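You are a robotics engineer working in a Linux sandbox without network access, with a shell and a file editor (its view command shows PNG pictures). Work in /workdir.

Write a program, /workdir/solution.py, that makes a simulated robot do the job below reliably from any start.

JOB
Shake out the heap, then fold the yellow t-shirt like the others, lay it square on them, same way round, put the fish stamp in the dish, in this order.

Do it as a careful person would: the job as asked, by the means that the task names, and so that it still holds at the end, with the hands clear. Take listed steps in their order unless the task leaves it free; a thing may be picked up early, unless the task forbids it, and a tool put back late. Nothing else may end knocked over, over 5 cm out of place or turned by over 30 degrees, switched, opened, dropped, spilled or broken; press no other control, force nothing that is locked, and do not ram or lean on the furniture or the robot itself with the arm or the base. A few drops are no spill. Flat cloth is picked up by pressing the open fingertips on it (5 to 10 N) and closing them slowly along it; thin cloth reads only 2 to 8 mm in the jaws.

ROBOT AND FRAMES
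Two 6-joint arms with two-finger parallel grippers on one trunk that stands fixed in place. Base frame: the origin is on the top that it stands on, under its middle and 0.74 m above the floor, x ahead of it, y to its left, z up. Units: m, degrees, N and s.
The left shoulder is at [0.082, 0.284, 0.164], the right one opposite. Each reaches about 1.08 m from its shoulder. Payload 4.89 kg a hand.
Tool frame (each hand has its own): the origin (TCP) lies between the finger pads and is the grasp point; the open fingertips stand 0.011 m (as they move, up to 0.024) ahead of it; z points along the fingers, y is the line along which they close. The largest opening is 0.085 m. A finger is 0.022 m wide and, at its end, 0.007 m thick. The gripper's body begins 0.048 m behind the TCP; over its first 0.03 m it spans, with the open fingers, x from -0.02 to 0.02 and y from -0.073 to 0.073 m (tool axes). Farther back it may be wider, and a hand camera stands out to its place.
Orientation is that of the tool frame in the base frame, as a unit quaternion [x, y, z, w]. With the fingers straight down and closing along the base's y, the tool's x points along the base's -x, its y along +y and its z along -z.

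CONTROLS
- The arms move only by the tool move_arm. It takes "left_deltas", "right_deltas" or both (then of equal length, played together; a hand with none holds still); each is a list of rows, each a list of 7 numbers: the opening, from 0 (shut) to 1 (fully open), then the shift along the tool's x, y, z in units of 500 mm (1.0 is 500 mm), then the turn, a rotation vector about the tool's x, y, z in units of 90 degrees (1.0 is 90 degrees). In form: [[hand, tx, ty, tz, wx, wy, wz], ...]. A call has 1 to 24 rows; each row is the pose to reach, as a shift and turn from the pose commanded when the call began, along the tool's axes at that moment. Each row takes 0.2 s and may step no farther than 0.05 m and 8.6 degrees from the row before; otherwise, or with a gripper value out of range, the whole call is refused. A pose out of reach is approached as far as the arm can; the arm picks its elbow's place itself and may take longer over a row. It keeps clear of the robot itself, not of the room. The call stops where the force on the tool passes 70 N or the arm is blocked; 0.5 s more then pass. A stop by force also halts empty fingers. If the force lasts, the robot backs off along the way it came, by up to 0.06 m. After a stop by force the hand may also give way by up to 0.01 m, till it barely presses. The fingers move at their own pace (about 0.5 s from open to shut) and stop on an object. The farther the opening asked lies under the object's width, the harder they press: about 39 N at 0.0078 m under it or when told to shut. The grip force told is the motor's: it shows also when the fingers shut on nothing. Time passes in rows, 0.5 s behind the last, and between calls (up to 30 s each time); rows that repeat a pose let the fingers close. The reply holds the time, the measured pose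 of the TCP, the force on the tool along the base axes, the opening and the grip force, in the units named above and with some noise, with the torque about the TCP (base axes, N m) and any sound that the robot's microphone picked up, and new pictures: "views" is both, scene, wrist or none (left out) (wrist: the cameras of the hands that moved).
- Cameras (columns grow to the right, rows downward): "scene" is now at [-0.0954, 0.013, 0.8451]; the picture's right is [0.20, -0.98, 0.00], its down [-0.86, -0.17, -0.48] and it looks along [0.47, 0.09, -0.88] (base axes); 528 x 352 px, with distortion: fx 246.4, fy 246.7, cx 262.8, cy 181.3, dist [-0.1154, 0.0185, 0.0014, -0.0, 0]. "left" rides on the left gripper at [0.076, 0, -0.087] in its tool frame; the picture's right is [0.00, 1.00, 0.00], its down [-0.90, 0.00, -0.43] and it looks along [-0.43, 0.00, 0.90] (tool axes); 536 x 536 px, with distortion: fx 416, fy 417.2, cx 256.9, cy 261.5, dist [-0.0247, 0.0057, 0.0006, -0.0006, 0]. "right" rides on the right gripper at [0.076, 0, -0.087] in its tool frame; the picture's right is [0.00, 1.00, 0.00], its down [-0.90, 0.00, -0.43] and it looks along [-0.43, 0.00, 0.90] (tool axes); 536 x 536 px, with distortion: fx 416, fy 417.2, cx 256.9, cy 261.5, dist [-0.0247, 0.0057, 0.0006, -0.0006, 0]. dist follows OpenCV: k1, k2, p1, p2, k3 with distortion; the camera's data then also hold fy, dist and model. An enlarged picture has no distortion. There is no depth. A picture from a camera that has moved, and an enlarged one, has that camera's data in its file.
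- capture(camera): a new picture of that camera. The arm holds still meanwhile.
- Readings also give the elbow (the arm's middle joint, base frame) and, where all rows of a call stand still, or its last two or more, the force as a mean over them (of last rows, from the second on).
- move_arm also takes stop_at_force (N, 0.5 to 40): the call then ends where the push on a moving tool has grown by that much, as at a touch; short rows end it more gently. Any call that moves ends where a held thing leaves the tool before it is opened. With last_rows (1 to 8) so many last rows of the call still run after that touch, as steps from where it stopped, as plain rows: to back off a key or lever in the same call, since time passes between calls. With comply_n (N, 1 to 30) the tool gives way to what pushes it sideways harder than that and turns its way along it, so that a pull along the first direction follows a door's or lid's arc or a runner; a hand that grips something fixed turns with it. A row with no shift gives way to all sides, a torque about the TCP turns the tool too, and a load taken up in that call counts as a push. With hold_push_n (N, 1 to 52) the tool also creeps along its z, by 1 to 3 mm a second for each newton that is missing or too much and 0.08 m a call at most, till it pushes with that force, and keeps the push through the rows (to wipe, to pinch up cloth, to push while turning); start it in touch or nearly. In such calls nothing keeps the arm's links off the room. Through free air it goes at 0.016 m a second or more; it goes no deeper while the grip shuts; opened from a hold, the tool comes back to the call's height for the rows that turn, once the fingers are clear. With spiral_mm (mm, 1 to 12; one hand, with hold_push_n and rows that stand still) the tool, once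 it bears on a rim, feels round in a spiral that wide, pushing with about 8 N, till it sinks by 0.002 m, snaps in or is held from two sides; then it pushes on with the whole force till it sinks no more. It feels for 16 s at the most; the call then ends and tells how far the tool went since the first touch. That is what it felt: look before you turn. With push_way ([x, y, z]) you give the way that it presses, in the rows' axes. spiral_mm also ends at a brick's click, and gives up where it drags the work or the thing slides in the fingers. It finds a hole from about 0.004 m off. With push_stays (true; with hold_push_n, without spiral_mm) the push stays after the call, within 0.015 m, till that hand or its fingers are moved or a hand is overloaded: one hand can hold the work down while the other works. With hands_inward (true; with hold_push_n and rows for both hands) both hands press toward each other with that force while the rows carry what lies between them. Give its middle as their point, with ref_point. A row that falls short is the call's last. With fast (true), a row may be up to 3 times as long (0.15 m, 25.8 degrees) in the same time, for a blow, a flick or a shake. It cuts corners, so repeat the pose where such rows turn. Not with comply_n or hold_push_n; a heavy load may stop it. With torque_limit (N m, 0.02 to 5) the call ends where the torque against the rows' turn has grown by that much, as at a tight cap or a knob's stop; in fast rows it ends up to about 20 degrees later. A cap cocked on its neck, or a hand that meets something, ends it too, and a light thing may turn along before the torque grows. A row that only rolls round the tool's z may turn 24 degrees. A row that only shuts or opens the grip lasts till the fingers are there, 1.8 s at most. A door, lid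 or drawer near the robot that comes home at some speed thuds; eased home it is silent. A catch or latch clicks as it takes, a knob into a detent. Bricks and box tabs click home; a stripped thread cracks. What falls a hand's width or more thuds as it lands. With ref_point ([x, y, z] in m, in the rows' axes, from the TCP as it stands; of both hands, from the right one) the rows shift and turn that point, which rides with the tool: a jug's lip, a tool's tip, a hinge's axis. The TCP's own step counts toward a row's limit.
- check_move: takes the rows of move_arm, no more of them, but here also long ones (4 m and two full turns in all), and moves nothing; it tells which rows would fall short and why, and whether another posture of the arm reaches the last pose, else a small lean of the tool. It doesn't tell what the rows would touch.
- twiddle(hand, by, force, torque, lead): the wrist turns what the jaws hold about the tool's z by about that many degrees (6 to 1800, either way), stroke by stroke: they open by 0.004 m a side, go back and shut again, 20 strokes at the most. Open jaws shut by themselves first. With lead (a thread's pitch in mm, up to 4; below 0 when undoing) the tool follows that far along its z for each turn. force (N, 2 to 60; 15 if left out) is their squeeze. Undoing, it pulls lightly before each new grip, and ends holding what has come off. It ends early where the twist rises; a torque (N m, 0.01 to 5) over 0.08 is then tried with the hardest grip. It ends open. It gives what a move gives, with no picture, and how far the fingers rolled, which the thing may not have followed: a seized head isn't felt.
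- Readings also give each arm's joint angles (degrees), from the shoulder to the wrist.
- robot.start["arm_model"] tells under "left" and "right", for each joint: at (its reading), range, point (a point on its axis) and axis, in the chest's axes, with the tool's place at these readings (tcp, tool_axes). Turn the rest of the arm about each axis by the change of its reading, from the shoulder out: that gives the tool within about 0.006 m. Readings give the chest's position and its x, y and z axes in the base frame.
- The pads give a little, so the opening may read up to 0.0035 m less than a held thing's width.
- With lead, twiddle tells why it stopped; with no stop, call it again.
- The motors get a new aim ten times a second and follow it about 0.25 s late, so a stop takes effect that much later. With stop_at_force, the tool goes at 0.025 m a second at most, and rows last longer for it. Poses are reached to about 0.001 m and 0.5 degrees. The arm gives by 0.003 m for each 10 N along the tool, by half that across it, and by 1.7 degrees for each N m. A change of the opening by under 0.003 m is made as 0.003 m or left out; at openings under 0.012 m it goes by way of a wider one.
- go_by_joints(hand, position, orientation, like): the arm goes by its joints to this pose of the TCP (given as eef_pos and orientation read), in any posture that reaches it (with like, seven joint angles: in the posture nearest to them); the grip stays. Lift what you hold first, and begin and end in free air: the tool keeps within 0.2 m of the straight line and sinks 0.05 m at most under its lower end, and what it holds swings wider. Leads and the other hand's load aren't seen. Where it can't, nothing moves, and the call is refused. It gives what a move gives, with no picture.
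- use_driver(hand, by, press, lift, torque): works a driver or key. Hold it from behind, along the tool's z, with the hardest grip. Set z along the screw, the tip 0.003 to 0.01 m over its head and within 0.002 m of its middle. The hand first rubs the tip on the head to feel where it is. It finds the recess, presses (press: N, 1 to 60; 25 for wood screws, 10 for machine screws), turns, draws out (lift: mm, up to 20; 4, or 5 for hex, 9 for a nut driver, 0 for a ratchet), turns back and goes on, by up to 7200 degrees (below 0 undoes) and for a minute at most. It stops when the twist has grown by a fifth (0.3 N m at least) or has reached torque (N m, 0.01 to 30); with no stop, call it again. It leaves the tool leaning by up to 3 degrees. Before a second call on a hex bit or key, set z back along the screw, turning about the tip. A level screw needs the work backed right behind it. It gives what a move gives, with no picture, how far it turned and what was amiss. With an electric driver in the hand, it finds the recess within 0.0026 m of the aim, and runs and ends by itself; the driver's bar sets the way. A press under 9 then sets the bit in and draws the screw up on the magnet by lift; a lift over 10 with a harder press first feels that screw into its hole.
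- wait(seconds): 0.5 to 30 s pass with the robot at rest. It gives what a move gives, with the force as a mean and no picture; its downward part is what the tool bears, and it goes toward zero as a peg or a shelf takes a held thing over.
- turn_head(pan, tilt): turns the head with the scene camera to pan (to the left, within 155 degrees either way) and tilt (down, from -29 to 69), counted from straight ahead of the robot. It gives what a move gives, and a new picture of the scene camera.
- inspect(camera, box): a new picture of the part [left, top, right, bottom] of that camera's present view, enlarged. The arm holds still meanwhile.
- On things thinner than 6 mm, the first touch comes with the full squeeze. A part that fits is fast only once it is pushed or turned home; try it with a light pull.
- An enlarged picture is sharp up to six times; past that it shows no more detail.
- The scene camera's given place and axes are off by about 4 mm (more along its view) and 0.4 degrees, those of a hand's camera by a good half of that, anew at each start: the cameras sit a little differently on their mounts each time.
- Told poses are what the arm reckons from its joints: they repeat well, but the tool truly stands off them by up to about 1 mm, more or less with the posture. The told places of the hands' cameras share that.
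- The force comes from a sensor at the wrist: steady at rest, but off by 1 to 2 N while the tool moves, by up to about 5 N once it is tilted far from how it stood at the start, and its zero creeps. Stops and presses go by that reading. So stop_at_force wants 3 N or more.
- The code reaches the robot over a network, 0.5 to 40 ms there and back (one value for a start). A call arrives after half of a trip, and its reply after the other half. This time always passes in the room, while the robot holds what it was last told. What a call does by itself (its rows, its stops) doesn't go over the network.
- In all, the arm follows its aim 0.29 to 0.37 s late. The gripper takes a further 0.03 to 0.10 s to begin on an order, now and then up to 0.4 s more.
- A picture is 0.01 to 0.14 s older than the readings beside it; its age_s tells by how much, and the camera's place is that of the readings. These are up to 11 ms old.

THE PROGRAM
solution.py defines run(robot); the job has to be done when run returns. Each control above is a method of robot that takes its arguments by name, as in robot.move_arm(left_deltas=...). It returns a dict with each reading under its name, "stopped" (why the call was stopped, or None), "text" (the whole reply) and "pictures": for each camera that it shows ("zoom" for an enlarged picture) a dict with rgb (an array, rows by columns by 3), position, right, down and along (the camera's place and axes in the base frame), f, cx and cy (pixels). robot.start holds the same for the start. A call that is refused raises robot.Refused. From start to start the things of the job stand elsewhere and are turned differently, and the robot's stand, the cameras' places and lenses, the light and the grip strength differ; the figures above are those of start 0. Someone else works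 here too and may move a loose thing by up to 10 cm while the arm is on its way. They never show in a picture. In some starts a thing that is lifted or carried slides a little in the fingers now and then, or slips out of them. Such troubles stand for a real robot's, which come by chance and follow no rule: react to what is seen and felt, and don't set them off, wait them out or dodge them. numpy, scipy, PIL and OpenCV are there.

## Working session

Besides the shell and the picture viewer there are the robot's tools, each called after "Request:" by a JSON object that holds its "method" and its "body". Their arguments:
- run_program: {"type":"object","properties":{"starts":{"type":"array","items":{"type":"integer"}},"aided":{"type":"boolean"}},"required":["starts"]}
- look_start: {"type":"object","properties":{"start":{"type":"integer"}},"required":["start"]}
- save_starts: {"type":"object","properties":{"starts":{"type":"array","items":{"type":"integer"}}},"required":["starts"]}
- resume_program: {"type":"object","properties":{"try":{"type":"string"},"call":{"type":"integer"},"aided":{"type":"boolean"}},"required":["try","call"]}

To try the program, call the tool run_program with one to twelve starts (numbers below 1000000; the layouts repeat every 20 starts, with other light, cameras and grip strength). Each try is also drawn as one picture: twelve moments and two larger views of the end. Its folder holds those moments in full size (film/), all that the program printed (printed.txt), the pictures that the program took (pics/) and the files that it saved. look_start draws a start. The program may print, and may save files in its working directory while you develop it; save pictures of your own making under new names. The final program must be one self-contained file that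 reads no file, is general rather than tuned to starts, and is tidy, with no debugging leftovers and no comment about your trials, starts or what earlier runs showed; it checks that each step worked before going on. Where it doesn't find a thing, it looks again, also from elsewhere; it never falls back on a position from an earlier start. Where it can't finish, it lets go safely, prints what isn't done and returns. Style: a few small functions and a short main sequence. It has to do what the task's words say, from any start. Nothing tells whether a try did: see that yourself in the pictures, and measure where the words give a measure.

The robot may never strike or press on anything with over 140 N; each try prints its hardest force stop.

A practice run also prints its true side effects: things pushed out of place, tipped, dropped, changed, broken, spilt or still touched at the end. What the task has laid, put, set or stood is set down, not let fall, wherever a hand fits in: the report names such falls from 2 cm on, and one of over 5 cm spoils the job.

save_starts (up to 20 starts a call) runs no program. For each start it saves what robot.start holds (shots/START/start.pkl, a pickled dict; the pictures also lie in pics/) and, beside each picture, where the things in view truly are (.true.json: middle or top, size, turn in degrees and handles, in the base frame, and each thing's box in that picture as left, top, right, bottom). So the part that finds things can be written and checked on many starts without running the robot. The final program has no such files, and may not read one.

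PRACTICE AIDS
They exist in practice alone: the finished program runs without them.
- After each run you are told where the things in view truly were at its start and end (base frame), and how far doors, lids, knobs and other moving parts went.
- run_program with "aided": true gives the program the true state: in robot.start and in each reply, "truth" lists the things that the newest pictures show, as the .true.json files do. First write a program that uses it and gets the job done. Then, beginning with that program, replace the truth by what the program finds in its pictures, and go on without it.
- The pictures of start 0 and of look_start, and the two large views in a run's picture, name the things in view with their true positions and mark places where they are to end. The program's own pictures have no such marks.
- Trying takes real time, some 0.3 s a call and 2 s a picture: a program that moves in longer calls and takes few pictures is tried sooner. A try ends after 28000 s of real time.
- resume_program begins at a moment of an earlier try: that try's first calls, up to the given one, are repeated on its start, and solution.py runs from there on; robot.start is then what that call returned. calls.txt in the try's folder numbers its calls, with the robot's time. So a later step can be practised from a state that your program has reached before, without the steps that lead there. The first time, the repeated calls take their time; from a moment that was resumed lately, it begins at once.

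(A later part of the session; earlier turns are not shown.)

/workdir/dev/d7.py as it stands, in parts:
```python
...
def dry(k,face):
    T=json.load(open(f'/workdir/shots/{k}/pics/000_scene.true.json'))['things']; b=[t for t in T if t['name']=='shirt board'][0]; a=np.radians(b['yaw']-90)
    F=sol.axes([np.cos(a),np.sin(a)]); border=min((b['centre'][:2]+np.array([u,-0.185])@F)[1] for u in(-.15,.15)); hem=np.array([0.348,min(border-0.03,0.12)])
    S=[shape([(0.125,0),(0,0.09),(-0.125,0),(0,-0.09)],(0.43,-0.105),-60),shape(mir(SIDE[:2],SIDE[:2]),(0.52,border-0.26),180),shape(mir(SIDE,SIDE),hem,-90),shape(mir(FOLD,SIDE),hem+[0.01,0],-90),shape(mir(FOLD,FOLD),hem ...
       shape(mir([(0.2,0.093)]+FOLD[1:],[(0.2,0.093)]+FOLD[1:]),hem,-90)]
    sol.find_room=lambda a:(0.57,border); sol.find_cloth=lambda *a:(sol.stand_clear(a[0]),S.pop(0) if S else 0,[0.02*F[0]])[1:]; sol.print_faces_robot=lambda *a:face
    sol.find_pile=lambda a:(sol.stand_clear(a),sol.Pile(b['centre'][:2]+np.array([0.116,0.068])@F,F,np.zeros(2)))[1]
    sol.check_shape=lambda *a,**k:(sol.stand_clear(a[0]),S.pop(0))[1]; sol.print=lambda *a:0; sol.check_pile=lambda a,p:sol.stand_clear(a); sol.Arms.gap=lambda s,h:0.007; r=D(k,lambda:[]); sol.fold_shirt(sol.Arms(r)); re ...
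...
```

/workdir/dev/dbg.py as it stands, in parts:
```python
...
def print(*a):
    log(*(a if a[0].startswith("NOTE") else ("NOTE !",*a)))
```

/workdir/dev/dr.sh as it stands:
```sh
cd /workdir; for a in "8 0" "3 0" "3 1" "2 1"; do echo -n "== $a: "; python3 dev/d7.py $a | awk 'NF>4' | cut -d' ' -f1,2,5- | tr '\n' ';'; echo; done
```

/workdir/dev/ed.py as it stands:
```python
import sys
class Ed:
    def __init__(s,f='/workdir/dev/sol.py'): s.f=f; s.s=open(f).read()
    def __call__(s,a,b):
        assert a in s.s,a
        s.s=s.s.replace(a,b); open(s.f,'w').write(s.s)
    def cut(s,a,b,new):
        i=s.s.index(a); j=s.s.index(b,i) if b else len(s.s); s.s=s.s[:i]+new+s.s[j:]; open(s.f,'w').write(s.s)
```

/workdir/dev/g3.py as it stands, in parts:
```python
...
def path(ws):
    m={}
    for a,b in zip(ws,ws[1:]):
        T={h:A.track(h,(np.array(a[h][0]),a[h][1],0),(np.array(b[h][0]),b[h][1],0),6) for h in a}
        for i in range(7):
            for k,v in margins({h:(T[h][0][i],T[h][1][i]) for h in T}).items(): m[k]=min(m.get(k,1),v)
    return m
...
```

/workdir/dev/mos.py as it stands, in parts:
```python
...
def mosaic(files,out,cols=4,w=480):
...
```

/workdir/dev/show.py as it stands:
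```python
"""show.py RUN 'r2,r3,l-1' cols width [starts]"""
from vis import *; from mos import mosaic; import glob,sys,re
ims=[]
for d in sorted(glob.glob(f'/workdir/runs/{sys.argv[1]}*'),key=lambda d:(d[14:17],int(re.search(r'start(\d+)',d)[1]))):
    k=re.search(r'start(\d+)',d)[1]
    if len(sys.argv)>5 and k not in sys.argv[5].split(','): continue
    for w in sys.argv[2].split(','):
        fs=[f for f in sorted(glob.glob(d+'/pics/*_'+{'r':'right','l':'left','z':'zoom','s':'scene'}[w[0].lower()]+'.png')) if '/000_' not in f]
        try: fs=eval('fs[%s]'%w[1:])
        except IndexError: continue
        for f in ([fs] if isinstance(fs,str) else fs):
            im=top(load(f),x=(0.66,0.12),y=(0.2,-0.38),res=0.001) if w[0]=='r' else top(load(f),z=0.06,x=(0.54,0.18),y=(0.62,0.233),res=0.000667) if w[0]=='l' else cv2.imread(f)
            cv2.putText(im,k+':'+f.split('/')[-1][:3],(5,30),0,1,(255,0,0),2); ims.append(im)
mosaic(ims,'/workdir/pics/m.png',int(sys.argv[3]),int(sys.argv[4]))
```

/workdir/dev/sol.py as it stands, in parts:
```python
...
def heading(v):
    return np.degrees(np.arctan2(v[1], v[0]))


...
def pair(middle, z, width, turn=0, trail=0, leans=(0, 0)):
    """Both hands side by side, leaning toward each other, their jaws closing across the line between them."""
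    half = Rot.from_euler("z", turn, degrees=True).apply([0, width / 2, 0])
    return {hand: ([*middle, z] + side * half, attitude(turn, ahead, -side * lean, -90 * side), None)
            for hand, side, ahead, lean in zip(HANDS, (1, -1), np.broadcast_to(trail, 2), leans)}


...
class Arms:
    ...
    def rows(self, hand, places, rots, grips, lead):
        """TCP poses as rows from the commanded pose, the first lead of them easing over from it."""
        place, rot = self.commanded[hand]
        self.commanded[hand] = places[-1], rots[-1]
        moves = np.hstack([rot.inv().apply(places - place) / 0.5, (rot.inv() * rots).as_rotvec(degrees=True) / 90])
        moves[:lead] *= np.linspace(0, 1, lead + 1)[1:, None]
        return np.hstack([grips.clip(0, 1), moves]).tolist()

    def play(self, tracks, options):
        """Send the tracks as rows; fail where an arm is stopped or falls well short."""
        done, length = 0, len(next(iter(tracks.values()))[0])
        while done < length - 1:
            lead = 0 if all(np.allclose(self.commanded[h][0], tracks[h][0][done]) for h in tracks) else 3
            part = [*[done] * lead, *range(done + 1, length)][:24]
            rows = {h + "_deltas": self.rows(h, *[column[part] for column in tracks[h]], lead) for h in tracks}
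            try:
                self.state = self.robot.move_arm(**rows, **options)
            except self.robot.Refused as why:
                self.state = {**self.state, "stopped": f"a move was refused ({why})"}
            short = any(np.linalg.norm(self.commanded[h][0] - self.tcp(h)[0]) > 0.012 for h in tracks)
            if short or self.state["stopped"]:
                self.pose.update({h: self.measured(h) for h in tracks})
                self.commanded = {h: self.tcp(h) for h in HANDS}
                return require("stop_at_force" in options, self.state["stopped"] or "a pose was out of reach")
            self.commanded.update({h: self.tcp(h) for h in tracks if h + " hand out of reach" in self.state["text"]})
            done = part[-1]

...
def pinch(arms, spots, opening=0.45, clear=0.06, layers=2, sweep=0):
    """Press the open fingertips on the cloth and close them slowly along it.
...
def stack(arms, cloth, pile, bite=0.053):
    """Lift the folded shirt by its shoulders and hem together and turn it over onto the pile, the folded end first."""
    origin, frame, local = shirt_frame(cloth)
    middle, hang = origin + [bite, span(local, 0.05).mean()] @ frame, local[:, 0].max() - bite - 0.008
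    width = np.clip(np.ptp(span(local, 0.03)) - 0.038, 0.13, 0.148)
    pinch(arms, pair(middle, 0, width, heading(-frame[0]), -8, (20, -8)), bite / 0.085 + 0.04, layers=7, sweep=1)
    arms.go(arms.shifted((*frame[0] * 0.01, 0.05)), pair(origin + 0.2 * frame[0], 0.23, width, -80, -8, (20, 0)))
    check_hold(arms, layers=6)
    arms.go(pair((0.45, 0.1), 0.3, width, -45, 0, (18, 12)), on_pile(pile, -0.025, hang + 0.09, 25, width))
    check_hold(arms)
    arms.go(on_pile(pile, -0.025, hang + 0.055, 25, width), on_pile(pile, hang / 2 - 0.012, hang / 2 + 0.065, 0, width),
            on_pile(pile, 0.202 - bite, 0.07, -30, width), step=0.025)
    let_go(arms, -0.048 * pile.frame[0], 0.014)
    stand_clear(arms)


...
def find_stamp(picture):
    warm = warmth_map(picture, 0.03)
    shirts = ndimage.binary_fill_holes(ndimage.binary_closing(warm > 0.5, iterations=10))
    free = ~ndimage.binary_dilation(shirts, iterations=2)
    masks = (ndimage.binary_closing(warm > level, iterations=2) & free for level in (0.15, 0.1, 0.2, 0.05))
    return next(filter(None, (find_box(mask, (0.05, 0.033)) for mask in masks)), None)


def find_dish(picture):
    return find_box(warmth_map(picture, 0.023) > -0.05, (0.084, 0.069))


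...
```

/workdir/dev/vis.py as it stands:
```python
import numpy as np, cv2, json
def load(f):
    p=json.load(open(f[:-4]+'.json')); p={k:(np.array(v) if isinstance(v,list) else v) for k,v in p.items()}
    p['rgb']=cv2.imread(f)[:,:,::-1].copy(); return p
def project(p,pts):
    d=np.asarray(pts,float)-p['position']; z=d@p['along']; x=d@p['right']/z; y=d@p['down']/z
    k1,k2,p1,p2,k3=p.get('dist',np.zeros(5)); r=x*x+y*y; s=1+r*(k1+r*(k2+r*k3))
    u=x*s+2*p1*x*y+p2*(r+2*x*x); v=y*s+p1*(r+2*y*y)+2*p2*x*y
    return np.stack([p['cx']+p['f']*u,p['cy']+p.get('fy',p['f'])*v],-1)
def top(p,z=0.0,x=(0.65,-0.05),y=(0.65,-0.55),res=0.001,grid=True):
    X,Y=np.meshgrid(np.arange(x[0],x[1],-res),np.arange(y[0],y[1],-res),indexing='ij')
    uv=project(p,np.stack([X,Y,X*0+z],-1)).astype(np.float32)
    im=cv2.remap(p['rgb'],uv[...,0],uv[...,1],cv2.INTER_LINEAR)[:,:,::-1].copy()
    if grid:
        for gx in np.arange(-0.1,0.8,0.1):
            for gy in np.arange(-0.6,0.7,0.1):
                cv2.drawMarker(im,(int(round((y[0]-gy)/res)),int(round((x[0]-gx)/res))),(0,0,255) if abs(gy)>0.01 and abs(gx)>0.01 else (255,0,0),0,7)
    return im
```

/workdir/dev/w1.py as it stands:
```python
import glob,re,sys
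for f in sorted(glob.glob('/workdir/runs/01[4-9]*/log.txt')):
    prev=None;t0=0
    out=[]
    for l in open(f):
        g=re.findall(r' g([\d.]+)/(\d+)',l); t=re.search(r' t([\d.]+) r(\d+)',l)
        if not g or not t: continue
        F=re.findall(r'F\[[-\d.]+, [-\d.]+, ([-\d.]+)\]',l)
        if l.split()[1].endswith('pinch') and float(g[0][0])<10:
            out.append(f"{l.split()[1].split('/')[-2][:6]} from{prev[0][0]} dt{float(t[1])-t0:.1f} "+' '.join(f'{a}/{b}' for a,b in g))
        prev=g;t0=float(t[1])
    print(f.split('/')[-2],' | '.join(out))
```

```bash
cd /workdir/dev; python3 - <<'E'
from ed import *
rep=Ed()
rep('''            lead = 0 if all(np.allclose(self.commanded[h][0], tracks[h][0][done]) for h in tracks) else 3
            part = [*[done] * lead, *range(done + 1, length)][:24]
''','''            lead = 1 if all(np.allclose(self.commanded[h][0], tracks[h][0][done]) for h in tracks) else 3
            part = [*[done + 1] * lead, *range(done + 2, length)][:24]
''')
rep('''"""TCP poses as rows from the commanded pose, the first lead of them easing over from it."""''','''"""TCP poses as rows from the commanded pose; the first pose is reached in lead rows."""''')
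E
cd ..; sed 's/^            part = \[\*/            lead > 1 and __import__("builtins").print("LEAD")\n&/' dev/sol.py > /tmp/sol_lead.py; python3 - <<'E' | grep -c LEAD
import sys,importlib.util; sys.path.insert(0,'/workdir/dev')
sp=importlib.util.spec_from_file_location('sol','/tmp/sol_lead.py'); m=importlib.util.module_from_spec(sp); sys.modules['sol']=m; sp.loader.exec_module(m)
import d7; d7.dry(3,0); d7.dry(2,1)
E
python3 - <<'E'
import glob,re,numpy as np
D=[]
for f in sorted(glob.glob('/workdir/runs/03[013]_*/log.txt')):
    for l in open(f):
        if ' stack/pinch' in l:
            p=np.array(eval(re.findall(r'\|(\[.*?\])',l)[0]))
            if 0.04<p[2]<0.05: D.append(np.hypot(p[0]-0.06,p[1]-0.42))
print(len(D),np.sort(D).round(3))
E
cat dev/w1.py | head -0; grep -n "def run" -A12 dev/sol.py; awk 'length>120' dev/sol.py
```

```text
0
42 [0.778 0.778 0.783 0.783 0.784 0.787 0.791 0.794 0.795 0.797 0.797 0.799
 0.801 0.802 0.802 0.802 0.803 0.803 0.804 0.804 0.804 0.806 0.806 0.807
 0.807 0.808 0.808 0.809 0.809 0.809 0.809 0.809 0.81  0.81  0.81  0.811
 0.811 0.812 0.812 0.817 0.818 0.818]
650:def run(robot):
651-    arms = Arms(robot)
652-    undone = ["folding the shirt onto the pile", "putting the stamp in the dish"]
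653-    try:
654-        fold_shirt(arms)
655-        undone.pop(0)
656-        put_stamp(arms)
657-    except Failed as why:
658-        print(f"Stopped because {why}. Not done: {' and '.join(undone)}.")
659-    with suppress(Failed):
660-        stand_clear(arms)
```

```bash
cd /workdir/dev; python3 - <<'E'
from ed import *
rep=Ed()
rep('''    pinch(arms, pair(middle, 0, width, heading(-frame[0]), -8, (20, -8)), bite / 0.085 + 0.04, layers=7, sweep=1)
''','''    shoulders = pair(middle, 0, width, heading(-frame[0]), -8, (20, -8))
    pinch(arms, shoulders, bite / 0.085 + 0.04, clear=0.05, layers=7, sweep=1)
''')
E
cd ..; sh dev/dr.sh | cut -c1-400; cp dev/sol.py solution.py; cp dev/sol.py dev/sol_038.py; python3 -m pyflakes solution.py 2>&1 | head
```

```text
== 8 0: 20 lay_flat j6 0.025@17;22 let_go wall 0.033@6;23 stand_clear wall 0.028@1;31 pinch wall 0.020@14;38 pinch j6 0.030@22;39 pinch j6 0.030@0;40 pinch j6 0.032@0;41 pinch j6 0.032@0;49 stack arms 0.034@4;52 let_go reach 0.020@7;
== 3 0: 20 lay_flat j6 0.022@17;23 stand_clear wall 0.028@1;31 pinch wall 0.017@14;38 pinch j6 0.032@22;39 pinch j6 0.032@0;40 pinch j6 0.033@0;41 pinch j6 0.033@0;50 stack arms 0.029@4;
== 3 1: 21 lay_flat j6 0.030@11;22 let_go j6 0.030@0;32 pinch wall 0.017@14;39 pinch j6 0.032@23;40 pinch j6 0.032@0;41 pinch j6 0.033@0;42 pinch j6 0.033@0;51 stack arms 0.029@4;
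== 2 1: 21 lay_flat j6 0.029@11;22 let_go j6 0.029@0;32 pinch wall 0.020@14;39 pinch j6 0.030@22;40 pinch j6 0.030@0;41 pinch j6 0.032@0;42 pinch j6 0.032@0;50 stack arms 0.034@4;53 let_go reach 0.032@7;
python3.13: No module named pyflakes
```

Request:
{"method": "run_program", "body": {"starts": [1012,1013,1014,1015,1016,1017,1018,1019,1020,1021,1022,1023]}}

```text
start 1012: the program ran to its end; ended at 221 s after 92 calls; force stops 0; side effects: none; picture: runs/038_start1012/film.png
truly, at the start (base frame, m): yellow t-shirt middle [0.433, -0.096, 0.032], its own corners (two of the hem, then the upper outer ends) [[0.354, -0.1, 0.001], [0.426, -0.091, 0.001], [0.482, -0.194, 0.001], [0.378, -0.019, 0.001]], the middle of its top edge [0.517, -0.118, 0.005], 21% lying open; fish stamp middle [0.305, 0.204, 0.023], turned 100.0 degrees; dish top [0.443, 0.227, 0.013], turned 100.0 degrees; dish middle [0.443, 0.227, 0.017], turned 100.0 degrees; shirt board middle [0.371, 0.352, 0.005], turned 100.0 degrees; folded yellow t-shirt middle [0.364, 0.421, 0.04], turned 101.0 degrees; folded yellow t-shirt middle [0.354, 0.409, 0.019], turned 98.0 degrees
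truly, at the end (base frame, m): yellow t-shirt middle [0.376, 0.434, 0.063], its own corners (two of the hem, then the upper outer ends) [[0.307, 0.375, 0.059], [0.286, 0.442, 0.06], [0.375, 0.444, 0.061], [0.388, 0.417, 0.055]], the middle of its top edge [0.272, 0.409, 0.052], 28% lying open; fish stamp middle [0.443, 0.229, 0.027], turned -170.0 degrees; dish top [0.443, 0.227, 0.013], turned 100.0 degrees; folded yellow t-shirt middle [0.364, 0.421, 0.04], turned 101.0 degrees; folded yellow t-shirt middle [0.354, 0.409, 0.019], turned 98.0 degrees; shirt board middle [0.371, 0.352, 0.005], turned 100.0 degrees; dish middle [0.443, 0.227, 0.017], turned 100.0 degrees

start 1013: the program ran to its end; ended at 234 s after 92 calls; force stops 0; side effects: none; picture: runs/038_start1013/film.png
truly, at the start (base frame, m): yellow t-shirt middle [0.433, -0.096, 0.032], its own corners (two of the hem, then the upper outer ends) [[0.354, -0.1, 0.001], [0.426, -0.091, 0.001], [0.482, -0.194, 0.001], [0.378, -0.019, 0.001]], the middle of its top edge [0.517, -0.118, 0.005], 21% lying open; fish stamp middle [0.265, 0.221, 0.023], turned 87.0 degrees; dish top [0.404, 0.213, 0.013], turned 87.0 degrees; folded yellow t-shirt middle [0.372, 0.42, 0.04], turned 88.0 degrees; dish middle [0.404, 0.213, 0.017], turned 87.0 degrees; folded yellow t-shirt middle [0.362, 0.419, 0.019], turned 85.0 degrees; shirt board middle [0.363, 0.35, 0.005], turned 87.0 degrees
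truly, at the end (base frame, m): yellow t-shirt middle [0.389, 0.422, 0.063], its own corners (two of the hem, then the upper outer ends) [[0.309, 0.399, 0.064], [0.307, 0.454, 0.061], [0.374, 0.423, 0.07], [0.385, 0.404, 0.067]], the middle of its top edge [0.288, 0.439, 0.053], 29% lying open; fish stamp middle [0.408, 0.215, 0.027], turned 176.0 degrees; dish top [0.404, 0.213, 0.013], turned 87.0 degrees; folded yellow t-shirt middle [0.372, 0.42, 0.04], turned 88.0 degrees; folded yellow t-shirt middle [0.362, 0.419, 0.019], turned 85.0 degrees; shirt board middle [0.363, 0.35, 0.005], turned 87.0 degrees; dish middle [0.404, 0.213, 0.017], turned 87.0 degrees

start 1014: the program ran to its end; ended at 222 s after 91 calls; force stops 0; side effects: none; picture: runs/038_start1014/film.png
truly, at the start (base frame, m): yellow t-shirt middle [0.433, -0.096, 0.032], its own corners (two of the hem, then the upper outer ends) [[0.354, -0.1, 0.001], [0.426, -0.091, 0.001], [0.482, -0.194, 0.001], [0.378, -0.019, 0.001]], the middle of its top edge [0.517, -0.118, 0.005], 21% lying open; fish stamp middle [0.221, 0.22, 0.023], turned 83.0 degrees; dish top [0.36, 0.204, 0.013], turned 83.0 degrees; folded yellow t-shirt middle [0.339, 0.412, 0.04], turned 85.0 degrees; folded yellow t-shirt middle [0.329, 0.414, 0.019], turned 82.0 degrees; dish middle [0.36, 0.204, 0.017], turned 83.0 degrees; shirt board middle [0.326, 0.343, 0.005], turned 83.0 degrees
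truly, at the end (base frame, m): yellow t-shirt middle [0.351, 0.411, 0.063], its own corners (two of the hem, then the upper outer ends) [[0.253, 0.393, 0.06], [0.251, 0.453, 0.062], [0.355, 0.463, 0.061], [0.34, 0.411, 0.056]], the middle of its top edge [0.253, 0.423, 0.058], 25% lying open; fish stamp middle [0.358, 0.201, 0.027], turned 173.0 degrees; dish top [0.36, 0.204, 0.013], turned 83.0 degrees; folded yellow t-shirt middle [0.339, 0.412, 0.04], turned 85.0 degrees; folded yellow t-shirt middle [0.329, 0.414, 0.019], turned 82.0 degrees; shirt board middle [0.326, 0.343, 0.005], turned 83.0 degrees; dish middle [0.36, 0.204, 0.017], turned 83.0 degrees

start 1015: the program ran to its end; ended at 229 s after 92 calls; force stops 0; side effects: none; picture: runs/038_start1015/film.png
truly, at the start (base frame, m): yellow t-shirt middle [0.433, -0.096, 0.032], its own corners (two of the hem, then the upper outer ends) [[0.354, -0.1, 0.001], [0.426, -0.091, 0.001], [0.482, -0.194, 0.001], [0.378, -0.019, 0.001]], the middle of its top edge [0.517, -0.118, 0.005], 21% lying open; fish stamp middle [0.284, 0.228, 0.023], turned 96.0 degrees; dish top [0.423, 0.242, 0.013], turned 96.0 degrees; folded yellow t-shirt middle [0.357, 0.441, 0.04], turned 97.0 degrees; folded yellow t-shirt middle [0.346, 0.432, 0.019], turned 95.0 degrees; shirt board middle [0.359, 0.371, 0.005], turned 96.0 degrees; dish middle [0.423, 0.242, 0.017], turned 96.0 degrees
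truly, at the end (base frame, m): yellow t-shirt middle [0.377, 0.448, 0.063], its own corners (two of the hem, then the upper outer ends) [[0.283, 0.397, 0.063], [0.289, 0.46, 0.062], [0.365, 0.481, 0.067], [0.379, 0.428, 0.057]], the middle of its top edge [0.269, 0.433, 0.052], 28% lying open; fish stamp middle [0.424, 0.245, 0.027], turned -174.0 degrees; dish top [0.423, 0.242, 0.013], turned 96.0 degrees; folded yellow t-shirt middle [0.357, 0.441, 0.04], turned 97.0 degrees; folded yellow t-shirt middle [0.346, 0.432, 0.019], turned 95.0 degrees; shirt board middle [0.359, 0.371, 0.005], turned 96.0 degrees; dish middle [0.423, 0.242, 0.017], turned 96.0 degrees

start 1016: the program ran to its end; ended at 216 s after 89 calls; force stops 0; side effects: none; picture: runs/038_start1016/film.png
truly, at the start (base frame, m): yellow t-shirt middle [0.427, -0.114, 0.032], its own corners (two of the hem, then the upper outer ends) [[0.506, -0.11, 0.001], [0.434, -0.119, 0.001], [0.378, -0.016, 0.001], [0.482, -0.191, 0.001]], the middle of its top edge [0.343, -0.092, 0.005], 20% lying open; fish stamp middle [0.26, 0.244, 0.023], turned 86.0 degrees; dish top [0.4, 0.234, 0.013], turned 86.0 degrees; dish middle [0.4, 0.234, 0.017], turned 86.0 degrees; shirt board middle [0.36, 0.372, 0.005], turned 86.0 degrees; folded yellow t-shirt middle [0.37, 0.442, 0.04], turned 87.0 degrees; folded yellow t-shirt middle [0.36, 0.441, 0.019], turned 85.0 degrees
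truly, at the end (base frame, m): yellow t-shirt middle [0.382, 0.44, 0.064], its own corners (two of the hem, then the upper outer ends) [[0.296, 0.429, 0.061], [0.3, 0.481, 0.059], [0.352, 0.483, 0.067], [0.364, 0.469, 0.056]], the middle of its top edge [0.269, 0.452, 0.052], 28% lying open; fish stamp middle [0.402, 0.235, 0.027], turned 176.0 degrees; dish top [0.4, 0.234, 0.013], turned 86.0 degrees; folded yellow t-shirt middle [0.37, 0.442, 0.04], turned 87.0 degrees; folded yellow t-shirt middle [0.36, 0.441, 0.019], turned 85.0 degrees; shirt board middle [0.36, 0.372, 0.005], turned 86.0 degrees; dish middle [0.4, 0.234, 0.017], turned 86.0 degrees

start 1017: the program ran to its end; ended at 236 s after 94 calls; force stops 0; side effects: none; picture: runs/038_start1017/film.png
truly, at the start (base frame, m): yellow t-shirt middle [0.427, -0.114, 0.032], its own corners (two of the hem, then the upper outer ends) [[0.506, -0.11, 0.001], [0.434, -0.119, 0.001], [0.378, -0.016, 0.001], [0.482, -0.191, 0.001]], the middle of its top edge [0.343, -0.092, 0.005], 20% lying open; fish stamp middle [0.237, 0.259, 0.023], turned 79.0 degrees; dish top [0.375, 0.232, 0.013], turned 79.0 degrees; dish middle [0.375, 0.232, 0.017], turned 79.0 degrees; shirt board middle [0.351, 0.374, 0.005], turned 79.0 degrees; folded yellow t-shirt middle [0.37, 0.442, 0.04], turned 80.0 degrees; folded yellow t-shirt middle [0.36, 0.444, 0.019], turned 78.0 degrees
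truly, at the end (base frame, m): yellow t-shirt middle [0.384, 0.44, 0.063], its own corners (two of the hem, then the upper outer ends) [[0.291, 0.431, 0.058], [0.299, 0.49, 0.063], [0.363, 0.466, 0.062], [0.378, 0.449, 0.061]], the middle of its top edge [0.269, 0.464, 0.052], 28% lying open; fish stamp middle [0.372, 0.232, 0.027], turned 169.0 degrees; dish top [0.375, 0.232, 0.013], turned 79.0 degrees; folded yellow t-shirt middle [0.37, 0.442, 0.04], turned 80.0 degrees; folded yellow t-shirt middle [0.36, 0.444, 0.019], turned 78.0 degrees; shirt board middle [0.351, 0.374, 0.005], turned 79.0 degrees; dish middle [0.375, 0.232, 0.017], turned 79.0 degrees

start 1018: the program ran to its end; ended at 218 s after 90 calls; force stops 0; side effects: none; picture: runs/038_start1018/film.png
truly, at the start (base frame, m): yellow t-shirt middle [0.427, -0.114, 0.032], its own corners (two of the hem, then the upper outer ends) [[0.506, -0.11, 0.001], [0.434, -0.119, 0.001], [0.378, -0.016, 0.001], [0.482, -0.191, 0.001]], the middle of its top edge [0.343, -0.092, 0.005], 20% lying open; fish stamp middle [0.211, 0.255, 0.023], turned 76.0 degrees; dish top [0.347, 0.221, 0.013], turned 76.0 degrees; dish middle [0.347, 0.221, 0.017], turned 76.0 degrees; folded yellow t-shirt middle [0.353, 0.43, 0.04], turned 77.0 degrees; shirt board middle [0.331, 0.364, 0.005], turned 76.0 degrees
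truly, at the end (base frame, m): yellow t-shirt middle [0.372, 0.43, 0.062], its own corners (two of the hem, then the upper outer ends) [[0.29, 0.421, 0.063], [0.29, 0.486, 0.058], [0.325, 0.471, 0.059], [0.366, 0.436, 0.063]], the middle of its top edge [0.263, 0.462, 0.052], 29% lying open; fish stamp middle [0.347, 0.227, 0.027], turned 166.0 degrees; dish top [0.348, 0.224, 0.013], turned 76.0 degrees; folded yellow t-shirt middle [0.353, 0.43, 0.04], turned 77.0 degrees; folded yellow t-shirt middle [0.344, 0.431, 0.019], turned 74.0 degrees; shirt board middle [0.331, 0.364, 0.005], turned 76.0 degrees; dish middle [0.348, 0.224, 0.017], turned 76.0 degrees

start 1019: the program ran to its end; ended at 233 s after 92 calls; force stops 0; side effects: none; picture: runs/038_start1019/film.png
truly, at the start (base frame, m): yellow t-shirt middle [0.433, -0.096, 0.032], its own corners (two of the hem, then the upper outer ends) [[0.354, -0.1, 0.001], [0.426, -0.091, 0.001], [0.482, -0.194, 0.001], [0.378, -0.019, 0.001]], the middle of its top edge [0.517, -0.118, 0.005], 21% lying open; fish stamp middle [0.276, 0.198, 0.023], turned 98.0 degrees; dish top [0.414, 0.218, 0.013], turned 98.0 degrees; dish middle [0.414, 0.218, 0.017], turned 98.0 degrees; folded yellow t-shirt middle [0.341, 0.414, 0.04], turned 99.0 degrees; shirt board middle [0.346, 0.344, 0.005], turned 98.0 degrees; folded yellow t-shirt middle [0.33, 0.402, 0.019], turned 97.0 degrees
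truly, at the end (base frame, m): yellow t-shirt middle [0.353, 0.416, 0.063], its own corners (two of the hem, then the upper outer ends) [[0.268, 0.375, 0.059], [0.253, 0.432, 0.06], [0.339, 0.444, 0.066], [0.348, 0.446, 0.062]], the middle of its top edge [0.256, 0.41, 0.057], 26% lying open; fish stamp middle [0.416, 0.22, 0.027], turned -172.0 degrees; dish top [0.414, 0.218, 0.013], turned 98.0 degrees; folded yellow t-shirt middle [0.341, 0.414, 0.04], turned 99.0 degrees; folded yellow t-shirt middle [0.33, 0.402, 0.019], turned 97.0 degrees; shirt board middle [0.346, 0.344, 0.005], turned 98.0 degrees; dish middle [0.414, 0.218, 0.017], turned 98.0 degrees

start 1020: the program ran to its end; ended at 203 s after 84 calls; force stops 0; side effects: none; picture: runs/038_start1020/film.png
truly, at the start (base frame, m): yellow t-shirt middle [0.433, -0.096, 0.032], its own corners (two of the hem, then the upper outer ends) [[0.354, -0.1, 0.001], [0.426, -0.091, 0.001], [0.482, -0.194, 0.001], [0.378, -0.019, 0.001]], the middle of its top edge [0.517, -0.118, 0.005], 21% lying open; fish stamp middle [0.276, 0.21, 0.023], turned 90.0 degrees; dish top [0.416, 0.21, 0.013], turned 90.0 degrees; folded yellow t-shirt middle [0.371, 0.415, 0.04], turned 91.0 degrees; folded yellow t-shirt middle [0.361, 0.411, 0.019], turned 89.0 degrees; shirt board middle [0.366, 0.345, 0.005], turned 90.0 degrees; dish middle [0.416, 0.21, 0.017], turned 90.0 degrees
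truly, at the end (base frame, m): yellow t-shirt middle [0.387, 0.428, 0.063], its own corners (two of the hem, then the upper outer ends) [[0.298, 0.398, 0.063], [0.306, 0.454, 0.064], [0.378, 0.473, 0.062], [0.35, 0.451, 0.06]], the middle of its top edge [0.28, 0.439, 0.052], 27% lying open; fish stamp middle [0.418, 0.214, 0.027], turned 180.0 degrees; dish top [0.416, 0.21, 0.013], turned 90.0 degrees; folded yellow t-shirt middle [0.371, 0.415, 0.04], turned 91.0 degrees; folded yellow t-shirt middle [0.361, 0.411, 0.019], turned 89.0 degrees; shirt board middle [0.366, 0.345, 0.005], turned 90.0 degrees; dish middle [0.416, 0.21, 0.017], turned 90.0 degrees

start 1021: the program ran to its end; ended at 234 s after 98 calls; force stops 0; side effects: none; picture: runs/038_start1021/film.png
truly, at the start (base frame, m): yellow t-shirt middle [0.433, -0.096, 0.032], its own corners (two of the hem, then the upper outer ends) [[0.354, -0.1, 0.001], [0.426, -0.091, 0.001], [0.482, -0.194, 0.001], [0.378, -0.019, 0.001]], the middle of its top edge [0.517, -0.118, 0.005], 21% lying open; fish stamp middle [0.272, 0.213, 0.023], turned 94.0 degrees; dish top [0.412, 0.222, 0.013], turned 94.0 degrees; folded yellow t-shirt middle [0.353, 0.423, 0.04], turned 95.0 degrees; dish middle [0.412, 0.222, 0.017], turned 94.0 degrees; folded yellow t-shirt middle [0.341, 0.416, 0.019], turned 93.0 degrees; shirt board middle [0.353, 0.354, 0.005], turned 94.0 degrees
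truly, at the end (base frame, m): yellow t-shirt middle [0.368, 0.421, 0.062], its own corners (two of the hem, then the upper outer ends) [[0.279, 0.375, 0.06], [0.277, 0.443, 0.06], [0.349, 0.467, 0.063], [0.363, 0.436, 0.057]], the middle of its top edge [0.258, 0.426, 0.052], 28% lying open; fish stamp middle [0.412, 0.221, 0.027], turned -176.0 degrees; dish top [0.412, 0.222, 0.013], turned 94.0 degrees; folded yellow t-shirt middle [0.353, 0.423, 0.04], turned 95.0 degrees; folded yellow t-shirt middle [0.341, 0.416, 0.019], turned 93.0 degrees; shirt board middle [0.353, 0.354, 0.005], turned 94.0 degrees; dish middle [0.412, 0.222, 0.017], turned 94.0 degrees
Trying the stamp again: the stamp is not in the hand.

start 1022: the program ran to its end; ended at 224 s after 92 calls; force stops 0; side effects: none; picture: runs/038_start1022/film.png
truly, at the start (base frame, m): yellow t-shirt middle [0.427, -0.114, 0.032], its own corners (two of the hem, then the upper outer ends) [[0.506, -0.11, 0.001], [0.434, -0.119, 0.001], [0.378, -0.016, 0.001], [0.482, -0.191, 0.001]], the middle of its top edge [0.343, -0.092, 0.005], 20% lying open; fish stamp middle [0.265, 0.221, 0.023], turned 96.0 degrees; dish top [0.404, 0.235, 0.013], turned 96.0 degrees; dish middle [0.404, 0.235, 0.017], turned 96.0 degrees; shirt board middle [0.341, 0.364, 0.005], turned 96.0 degrees; folded yellow t-shirt middle [0.339, 0.434, 0.04], turned 97.0 degrees
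truly, at the end (base frame, m): yellow t-shirt middle [0.36, 0.438, 0.063], its own corners (two of the hem, then the upper outer ends) [[0.302, 0.399, 0.057], [0.274, 0.45, 0.061], [0.315, 0.481, 0.062], [0.346, 0.435, 0.065]], the middle of its top edge [0.241, 0.43, 0.052], 30% lying open; fish stamp middle [0.406, 0.235, 0.027], turned -174.0 degrees; dish top [0.404, 0.235, 0.013], turned 96.0 degrees; folded yellow t-shirt middle [0.339, 0.434, 0.04], turned 97.0 degrees; folded yellow t-shirt middle [0.327, 0.425, 0.019], turned 94.0 degrees; shirt board middle [0.341, 0.364, 0.005], turned 96.0 degrees; dish middle [0.404, 0.235, 0.017], turned 96.0 degrees

start 1023: the program ran to its end; ended at 233 s after 95 calls; force stops 0; side effects: none; picture: runs/038_start1023/film.png
truly, at the start (base frame, m): yellow t-shirt middle [0.427, -0.114, 0.032], its own corners (two of the hem, then the upper outer ends) [[0.506, -0.11, 0.001], [0.434, -0.119, 0.001], [0.378, -0.016, 0.001], [0.482, -0.191, 0.001]], the middle of its top edge [0.343, -0.092, 0.005], 20% lying open; fish stamp middle [0.211, 0.265, 0.023], turned 72.0 degrees; dish top [0.344, 0.221, 0.013], turned 72.0 degrees; dish middle [0.344, 0.221, 0.017], turned 72.0 degrees; folded yellow t-shirt middle [0.365, 0.43, 0.04], turned 73.0 degrees; shirt board middle [0.339, 0.365, 0.005], turned 72.0 degrees; folded yellow t-shirt middle [0.356, 0.428, 0.019], turned 70.0 degrees
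truly, at the end (base frame, m): yellow t-shirt middle [0.384, 0.428, 0.063], its own corners (two of the hem, then the upper outer ends) [[0.318, 0.424, 0.059], [0.315, 0.499, 0.06], [0.354, 0.428, 0.07], [0.374, 0.44, 0.063]], the middle of its top edge [0.279, 0.474, 0.052], 29% lying open; fish stamp middle [0.347, 0.22, 0.027], turned 162.0 degrees; dish top [0.344, 0.221, 0.013], turned 72.0 degrees; folded yellow t-shirt middle [0.365, 0.43, 0.04], turned 73.0 degrees; folded yellow t-shirt middle [0.356, 0.428, 0.019], turned 70.0 degrees; shirt board middle [0.339, 0.365, 0.005], turned 72.0 degrees; dish middle [0.344, 0.221, 0.017], turned 72.0 degrees
```

```bash
cd /workdir; python3 dev/prof.py 038; python3 dev/meas.py 038
```

```text
1012   159 -163 |   94   95   95   96   98 | -157 -152 -152 |   94   95   93   94   92 |  -90  -89  -91  -92  -92 |   92   99  107 |  -96  -89  -81 |    4    4   -8 |  205
1013   159 -161 |   99  101  100   98   92 | -157 -154 -154 |  101  101  100   96   88 |  -97  -97  -97  -98  -96 |  101  102   98 |  -93  -97 -102 |    1    6    8 |  209
1014   156 -158 |   91   94   97   97   96 | -153 -151 -148 |   97   98   99   95   92 |  -79  -82  -85  -89  -86 |   99   96   97 |  -77  -82  -87 |    9   17   15 |  189
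1015   157 -163 |   95   97   97   94   92 | -158 -156 -154 |  103  101   97   92   86 |  -85  -85  -90  -94  -94 |   99  101   96 |  -83  -86  -94 |    7   15   15 |  196
1016   147 -165 |   96   97   97   94   82 | -159 -156 -152 |   98   97   95   92   76 |  -86  -89  -95  -96  -96 |   96   97   93 |  -84  -89 -101 |    5    5    7 |  199
1017   154 -162 |   92   94   93   93   88 | -157 -156 -155 |   95   98   93   89   82 |  -88  -88  -91  -96  -96 |   94   96   94 |  -86  -92  -96 |    7   10   10 |  194
1018   156 -164 |   90   98  100  102  100 | -160 -156 -156 |   92  100  102   98   94 |  -86  -86  -92  -94  -92 |   88   98   98 |  -84  -94  -94 |    8   10   11 |  196
1019   157 -159 |   96   99  101  102  102 | -151 -150 -150 |   98   99   99   96   92 |  -78  -77  -81  -84  -88 |  102   99   99 |  -78  -85  -89 |   11   14   15 |  191
1020   157 -162 |   91   89   94   96   94 | -156 -156 -154 |   99   95   92   88   84 |  -89  -91  -92  -96 -100 |   97   95   93 |  -85  -89  -93 |    8   15   14 |  191
1021   155 -163 |   89   95   97   96   96 | -158 -154 -154 |   91   97   99   94   90 |  -93  -91  -92  -96  -94 |   93   95   94 |  -89  -92  -94 |    6    8   11 |  191
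1022   153 -163 |   87   97   98   99   96 | -156 -153 -152 |   91  103  102   99   90 |  -84  -83  -86  -87  -88 |  103  113  124 |  -84  -79  -72 |    8   16    6 |  210
1023   156 -162 |   98   97   97   96   94 | -157 -153 -150 |  106  103   97   94   86 |  -90  -93  -97  -99  -96 |  104  105  106 |  -90  -91  -94 |    6   14   13 |  201
      flat | 1: far | 1: near | 2: far | 2: near | half far | half near | collar | width
mean   156 -162 |   93   96   97   97   94 | -157 -154 -153 |   97   99   97   94   88 |  -87  -88  -91  -93  -93 |   97  100  100 |  -86  -89  -91 |    7   11   10 |  198
sd       3    2 |    4    3    2    3    5 |    2    2    2 |    5    3    3    3    5 |    5    5    5    4    4 |    5    5    8 |    5    5    8 |    2    4    6 |    7
1012 over collar/right/end/left mm [-1. -2.  8. 23.] print off [ 2. 14.] turn 6.2 3 3
1013 over collar/right/end/left mm [-2.  7. 10. 18.] print off [-3.  6.] turn 1.6 3 3
1014 over collar/right/end/left mm [-2.  4. -0.  3.] print off [ 1. -2.] turn 0.5 3 3
1015 over collar/right/end/left mm [-2.  1. 12. 15.] print off [4. 6.] turn 0.4 3 3
1016 over collar/right/end/left mm [ 2. 10.  4.  5.] print off [-8. -8.] turn -3.4 3 3
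1017 over collar/right/end/left mm [1. 2. 5. 7.] print off [-4.  5.] turn -3.1 3 3
1018 over collar/right/end/left mm [ 0.  1.  9. 18.] print off [-2.  3.] turn 0.6 3 3
1019 over collar/right/end/left mm [-4.  9.  0.  4.] print off [-1. -2.] turn -2.8 3 3
1020 over collar/right/end/left mm [-4. -2. 12. 16.] print off [-2. 13.] turn 0.1 3 3
1021 over collar/right/end/left mm [-1. 12.  7.  3.] print off [-1. -0.] turn -4.4 3 3
1022 over collar/right/end/left mm [ 0.  9. 12. 17.] print off [-1. -1.] turn 1.2 3 3
1023 over collar/right/end/left mm [-3.  3.  8. 18.] print off [2. 8.] turn 0.9 3 3
```

View /workdir/pics/m.png

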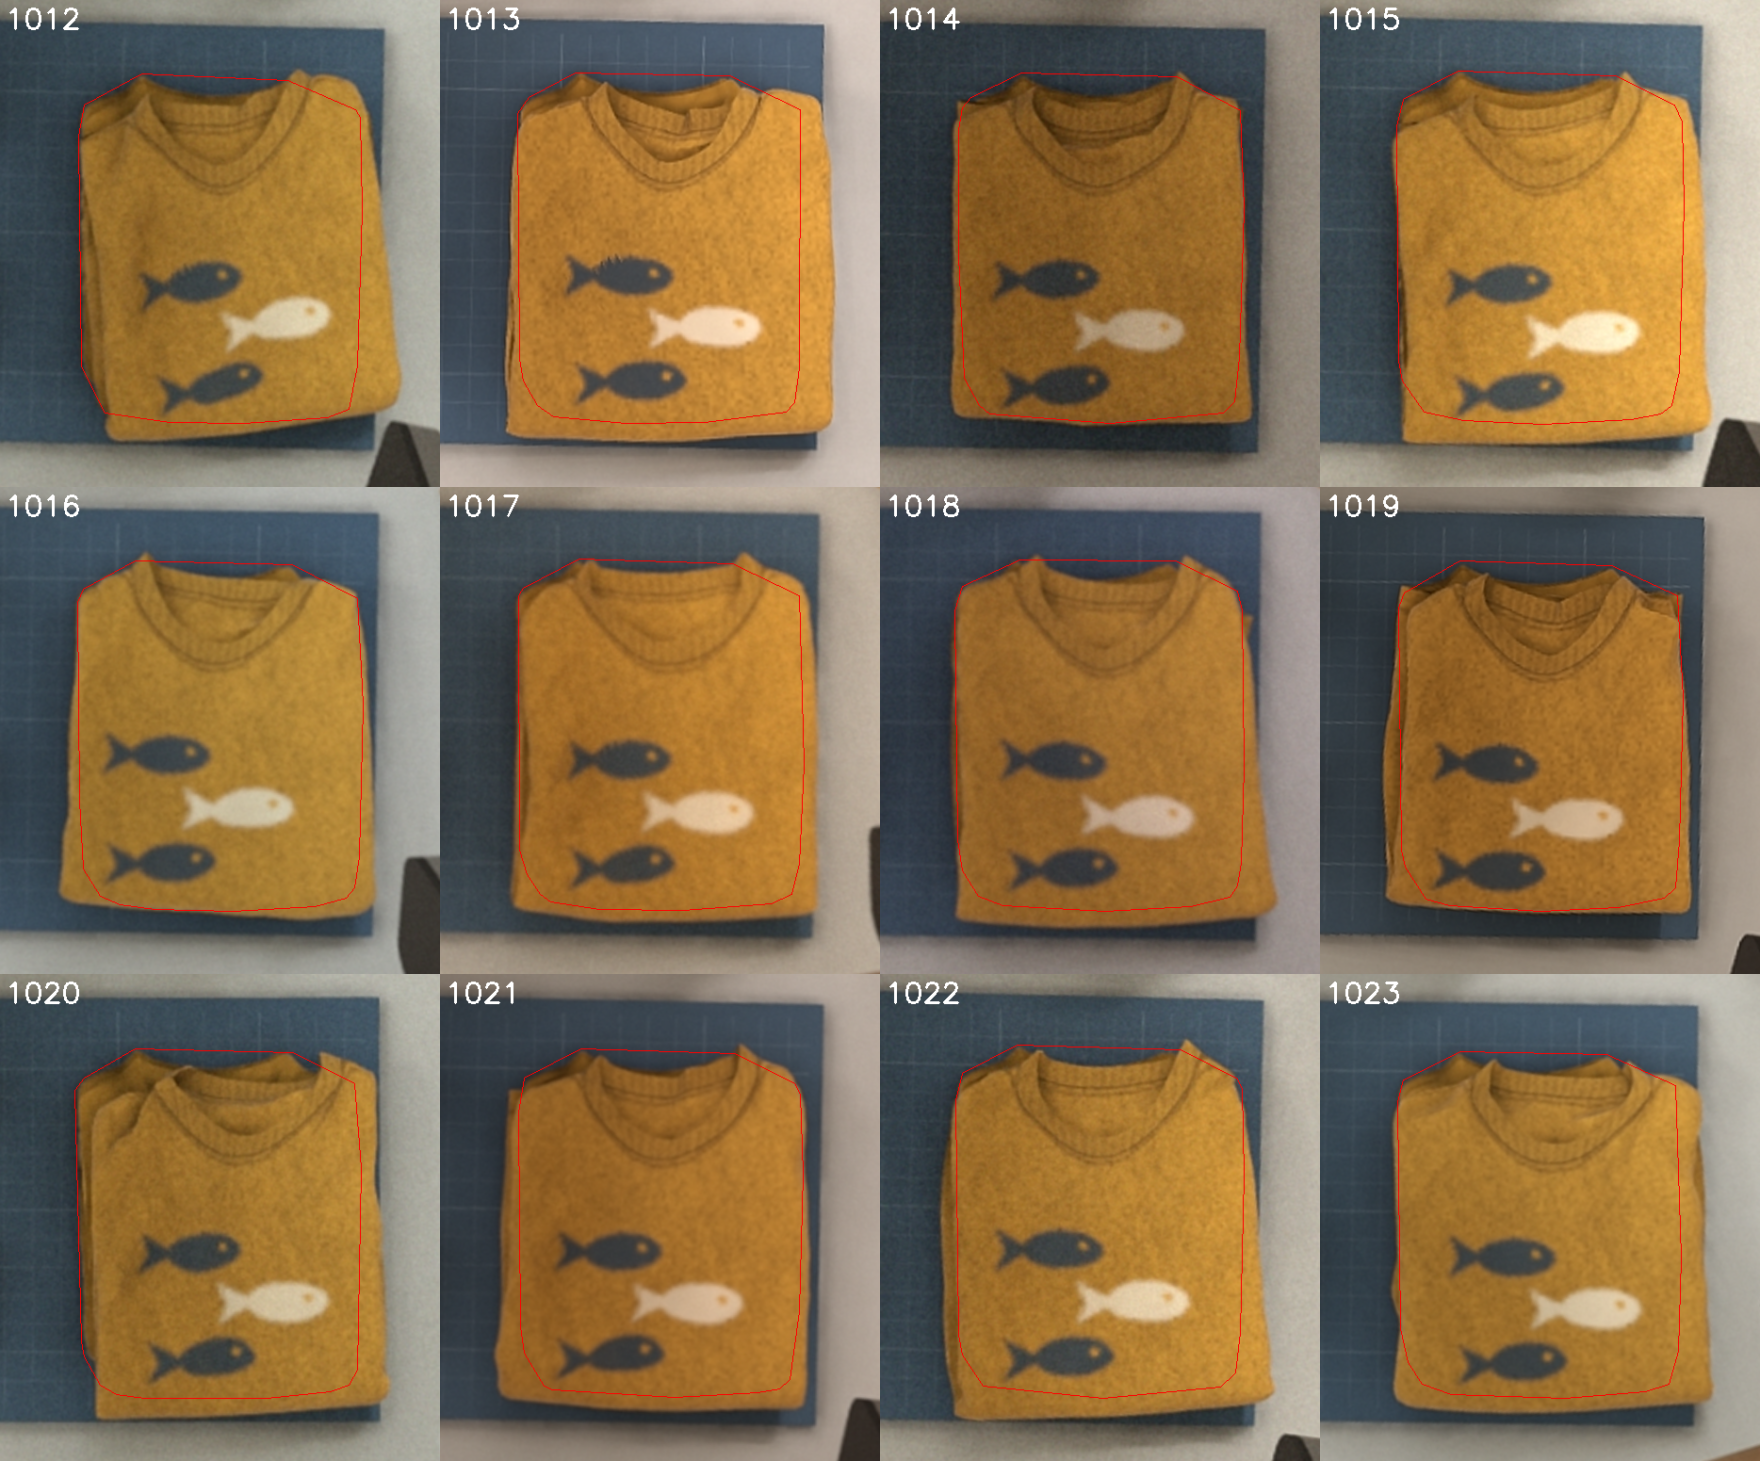

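```bash
cd /workdir; python3 dev/show.py 038 'r-2:' 6 320 1012,1022,1020; cp pics/m.png pics/m1.png; cd dev; python3 - <<'E'
from vis import *; from mos import mosaic; import glob
ims=[]
for k,n in ((1021,6),(1018,4)):
    for f in sorted(glob.glob(f'/workdir/runs/038_start{k}/pics/*_left.png'))[-n:]:
        im=cv2.imread(f); cv2.putText(im,f'{k}:'+f.split('/')[-1][:3],(5,30),0,1,(255,0,0),2); ims.append(im)
mosaic(ims,'/workdir/pics/m.png',5,380)
import sol
for k,n in ((1021,6),(1018,4)):
    for f in sorted(glob.glob(f'/workdir/runs/038_start{k}/pics/*_left.png'))[-n:]: p=load(f); print(f[-28:],sol.find_stamp(p),sol.find_dish(p))
E
tail -24 ../runs/038_start1021/calls.txt | tr '\n' ';'; echo; tail -16 ../runs/038_start1018/calls.txt | tr '\n' ';'
```

```text
_start1021/pics/100_left.png (array([0.27232742, 0.21008849], dtype=float32), np.float32(-86.18594)) (array([0.41054115, 0.21996471], dtype=float32), np.float32(4.398709))
_start1021/pics/102_left.png (array([0.27100003, 0.213     ], dtype=float32), np.float32(90.0)) None
_start1021/pics/109_left.png (array([0.23431921, 0.24361598], dtype=float32), np.float32(-87.137596)) (array([0.4106059 , 0.22012353], dtype=float32), np.float32(4.3987136))
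_start1021/pics/111_left.png (array([0.23207782, 0.24675488], dtype=float32), np.float32(-86.42369)) None
_start1021/pics/117_left.png (array([0.4110828 , 0.21800692], dtype=float32), np.float32(4.7636595)) None
_start1021/pics/124_left.png (array([0.412, 0.219], dtype=float32), np.float32(0.0)) (array([0.41057026, 0.22030151], dtype=float32), np.float32(4.236385))
_start1018/pics/101_left.png (array([0.20917651, 0.2577059 ], dtype=float32), np.float32(75.96374)) (array([0.34489852, 0.22360685], dtype=float32), np.float32(-14.4702635))
_start1018/pics/103_left.png (array([0.2129412 , 0.25376472], dtype=float32), np.float32(75.96374)) None
_start1018/pics/109_left.png None None
_start1018/pics/116_left.png (array([0.34529412, 0.23117648], dtype=float32), np.float32(-14.036243)) (array([0.34605145, 0.22654766], dtype=float32), np.float32(-13.495724))
75 200.5 s move_arm;76 200.6 s capture;77 204.0 s move_arm;78 204.0 s capture;79 205.2 s move_arm;80 207.1 s move_arm;81 208.5 s move_arm;82 209.9 s move_arm;83 213.3 s move_arm;84 213.4 s capture;85 216.8 s move_arm;86 216.8 s capture;87 217.9 s move_arm;88 219.8 s move_arm;89 220.9 s move_arm;90 224.6 s move_arm;91 224.6 s capture;92 225.5 s move_arm;93 228.1 s move_arm;94 229.2 s move_arm;95 230.2 s move_arm;96 231.8 s move_arm;97 231.8 s capture;98 234.2 s move_arm;
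75 195.4 s move_arm;76 195.4 s capture;77 199.5 s move_arm;78 199.5 s capture;79 200.7 s move_arm;80 202.7 s move_arm;81 204.0 s move_arm;82 207.7 s move_arm;83 207.7 s capture;84 208.7 s move_arm;85 211.4 s move_arm;86 212.4 s move_arm;87 213.5 s move_arm;88 215.2 s move_arm;89 215.2 s capture;90 217.7 s move_arm;
```

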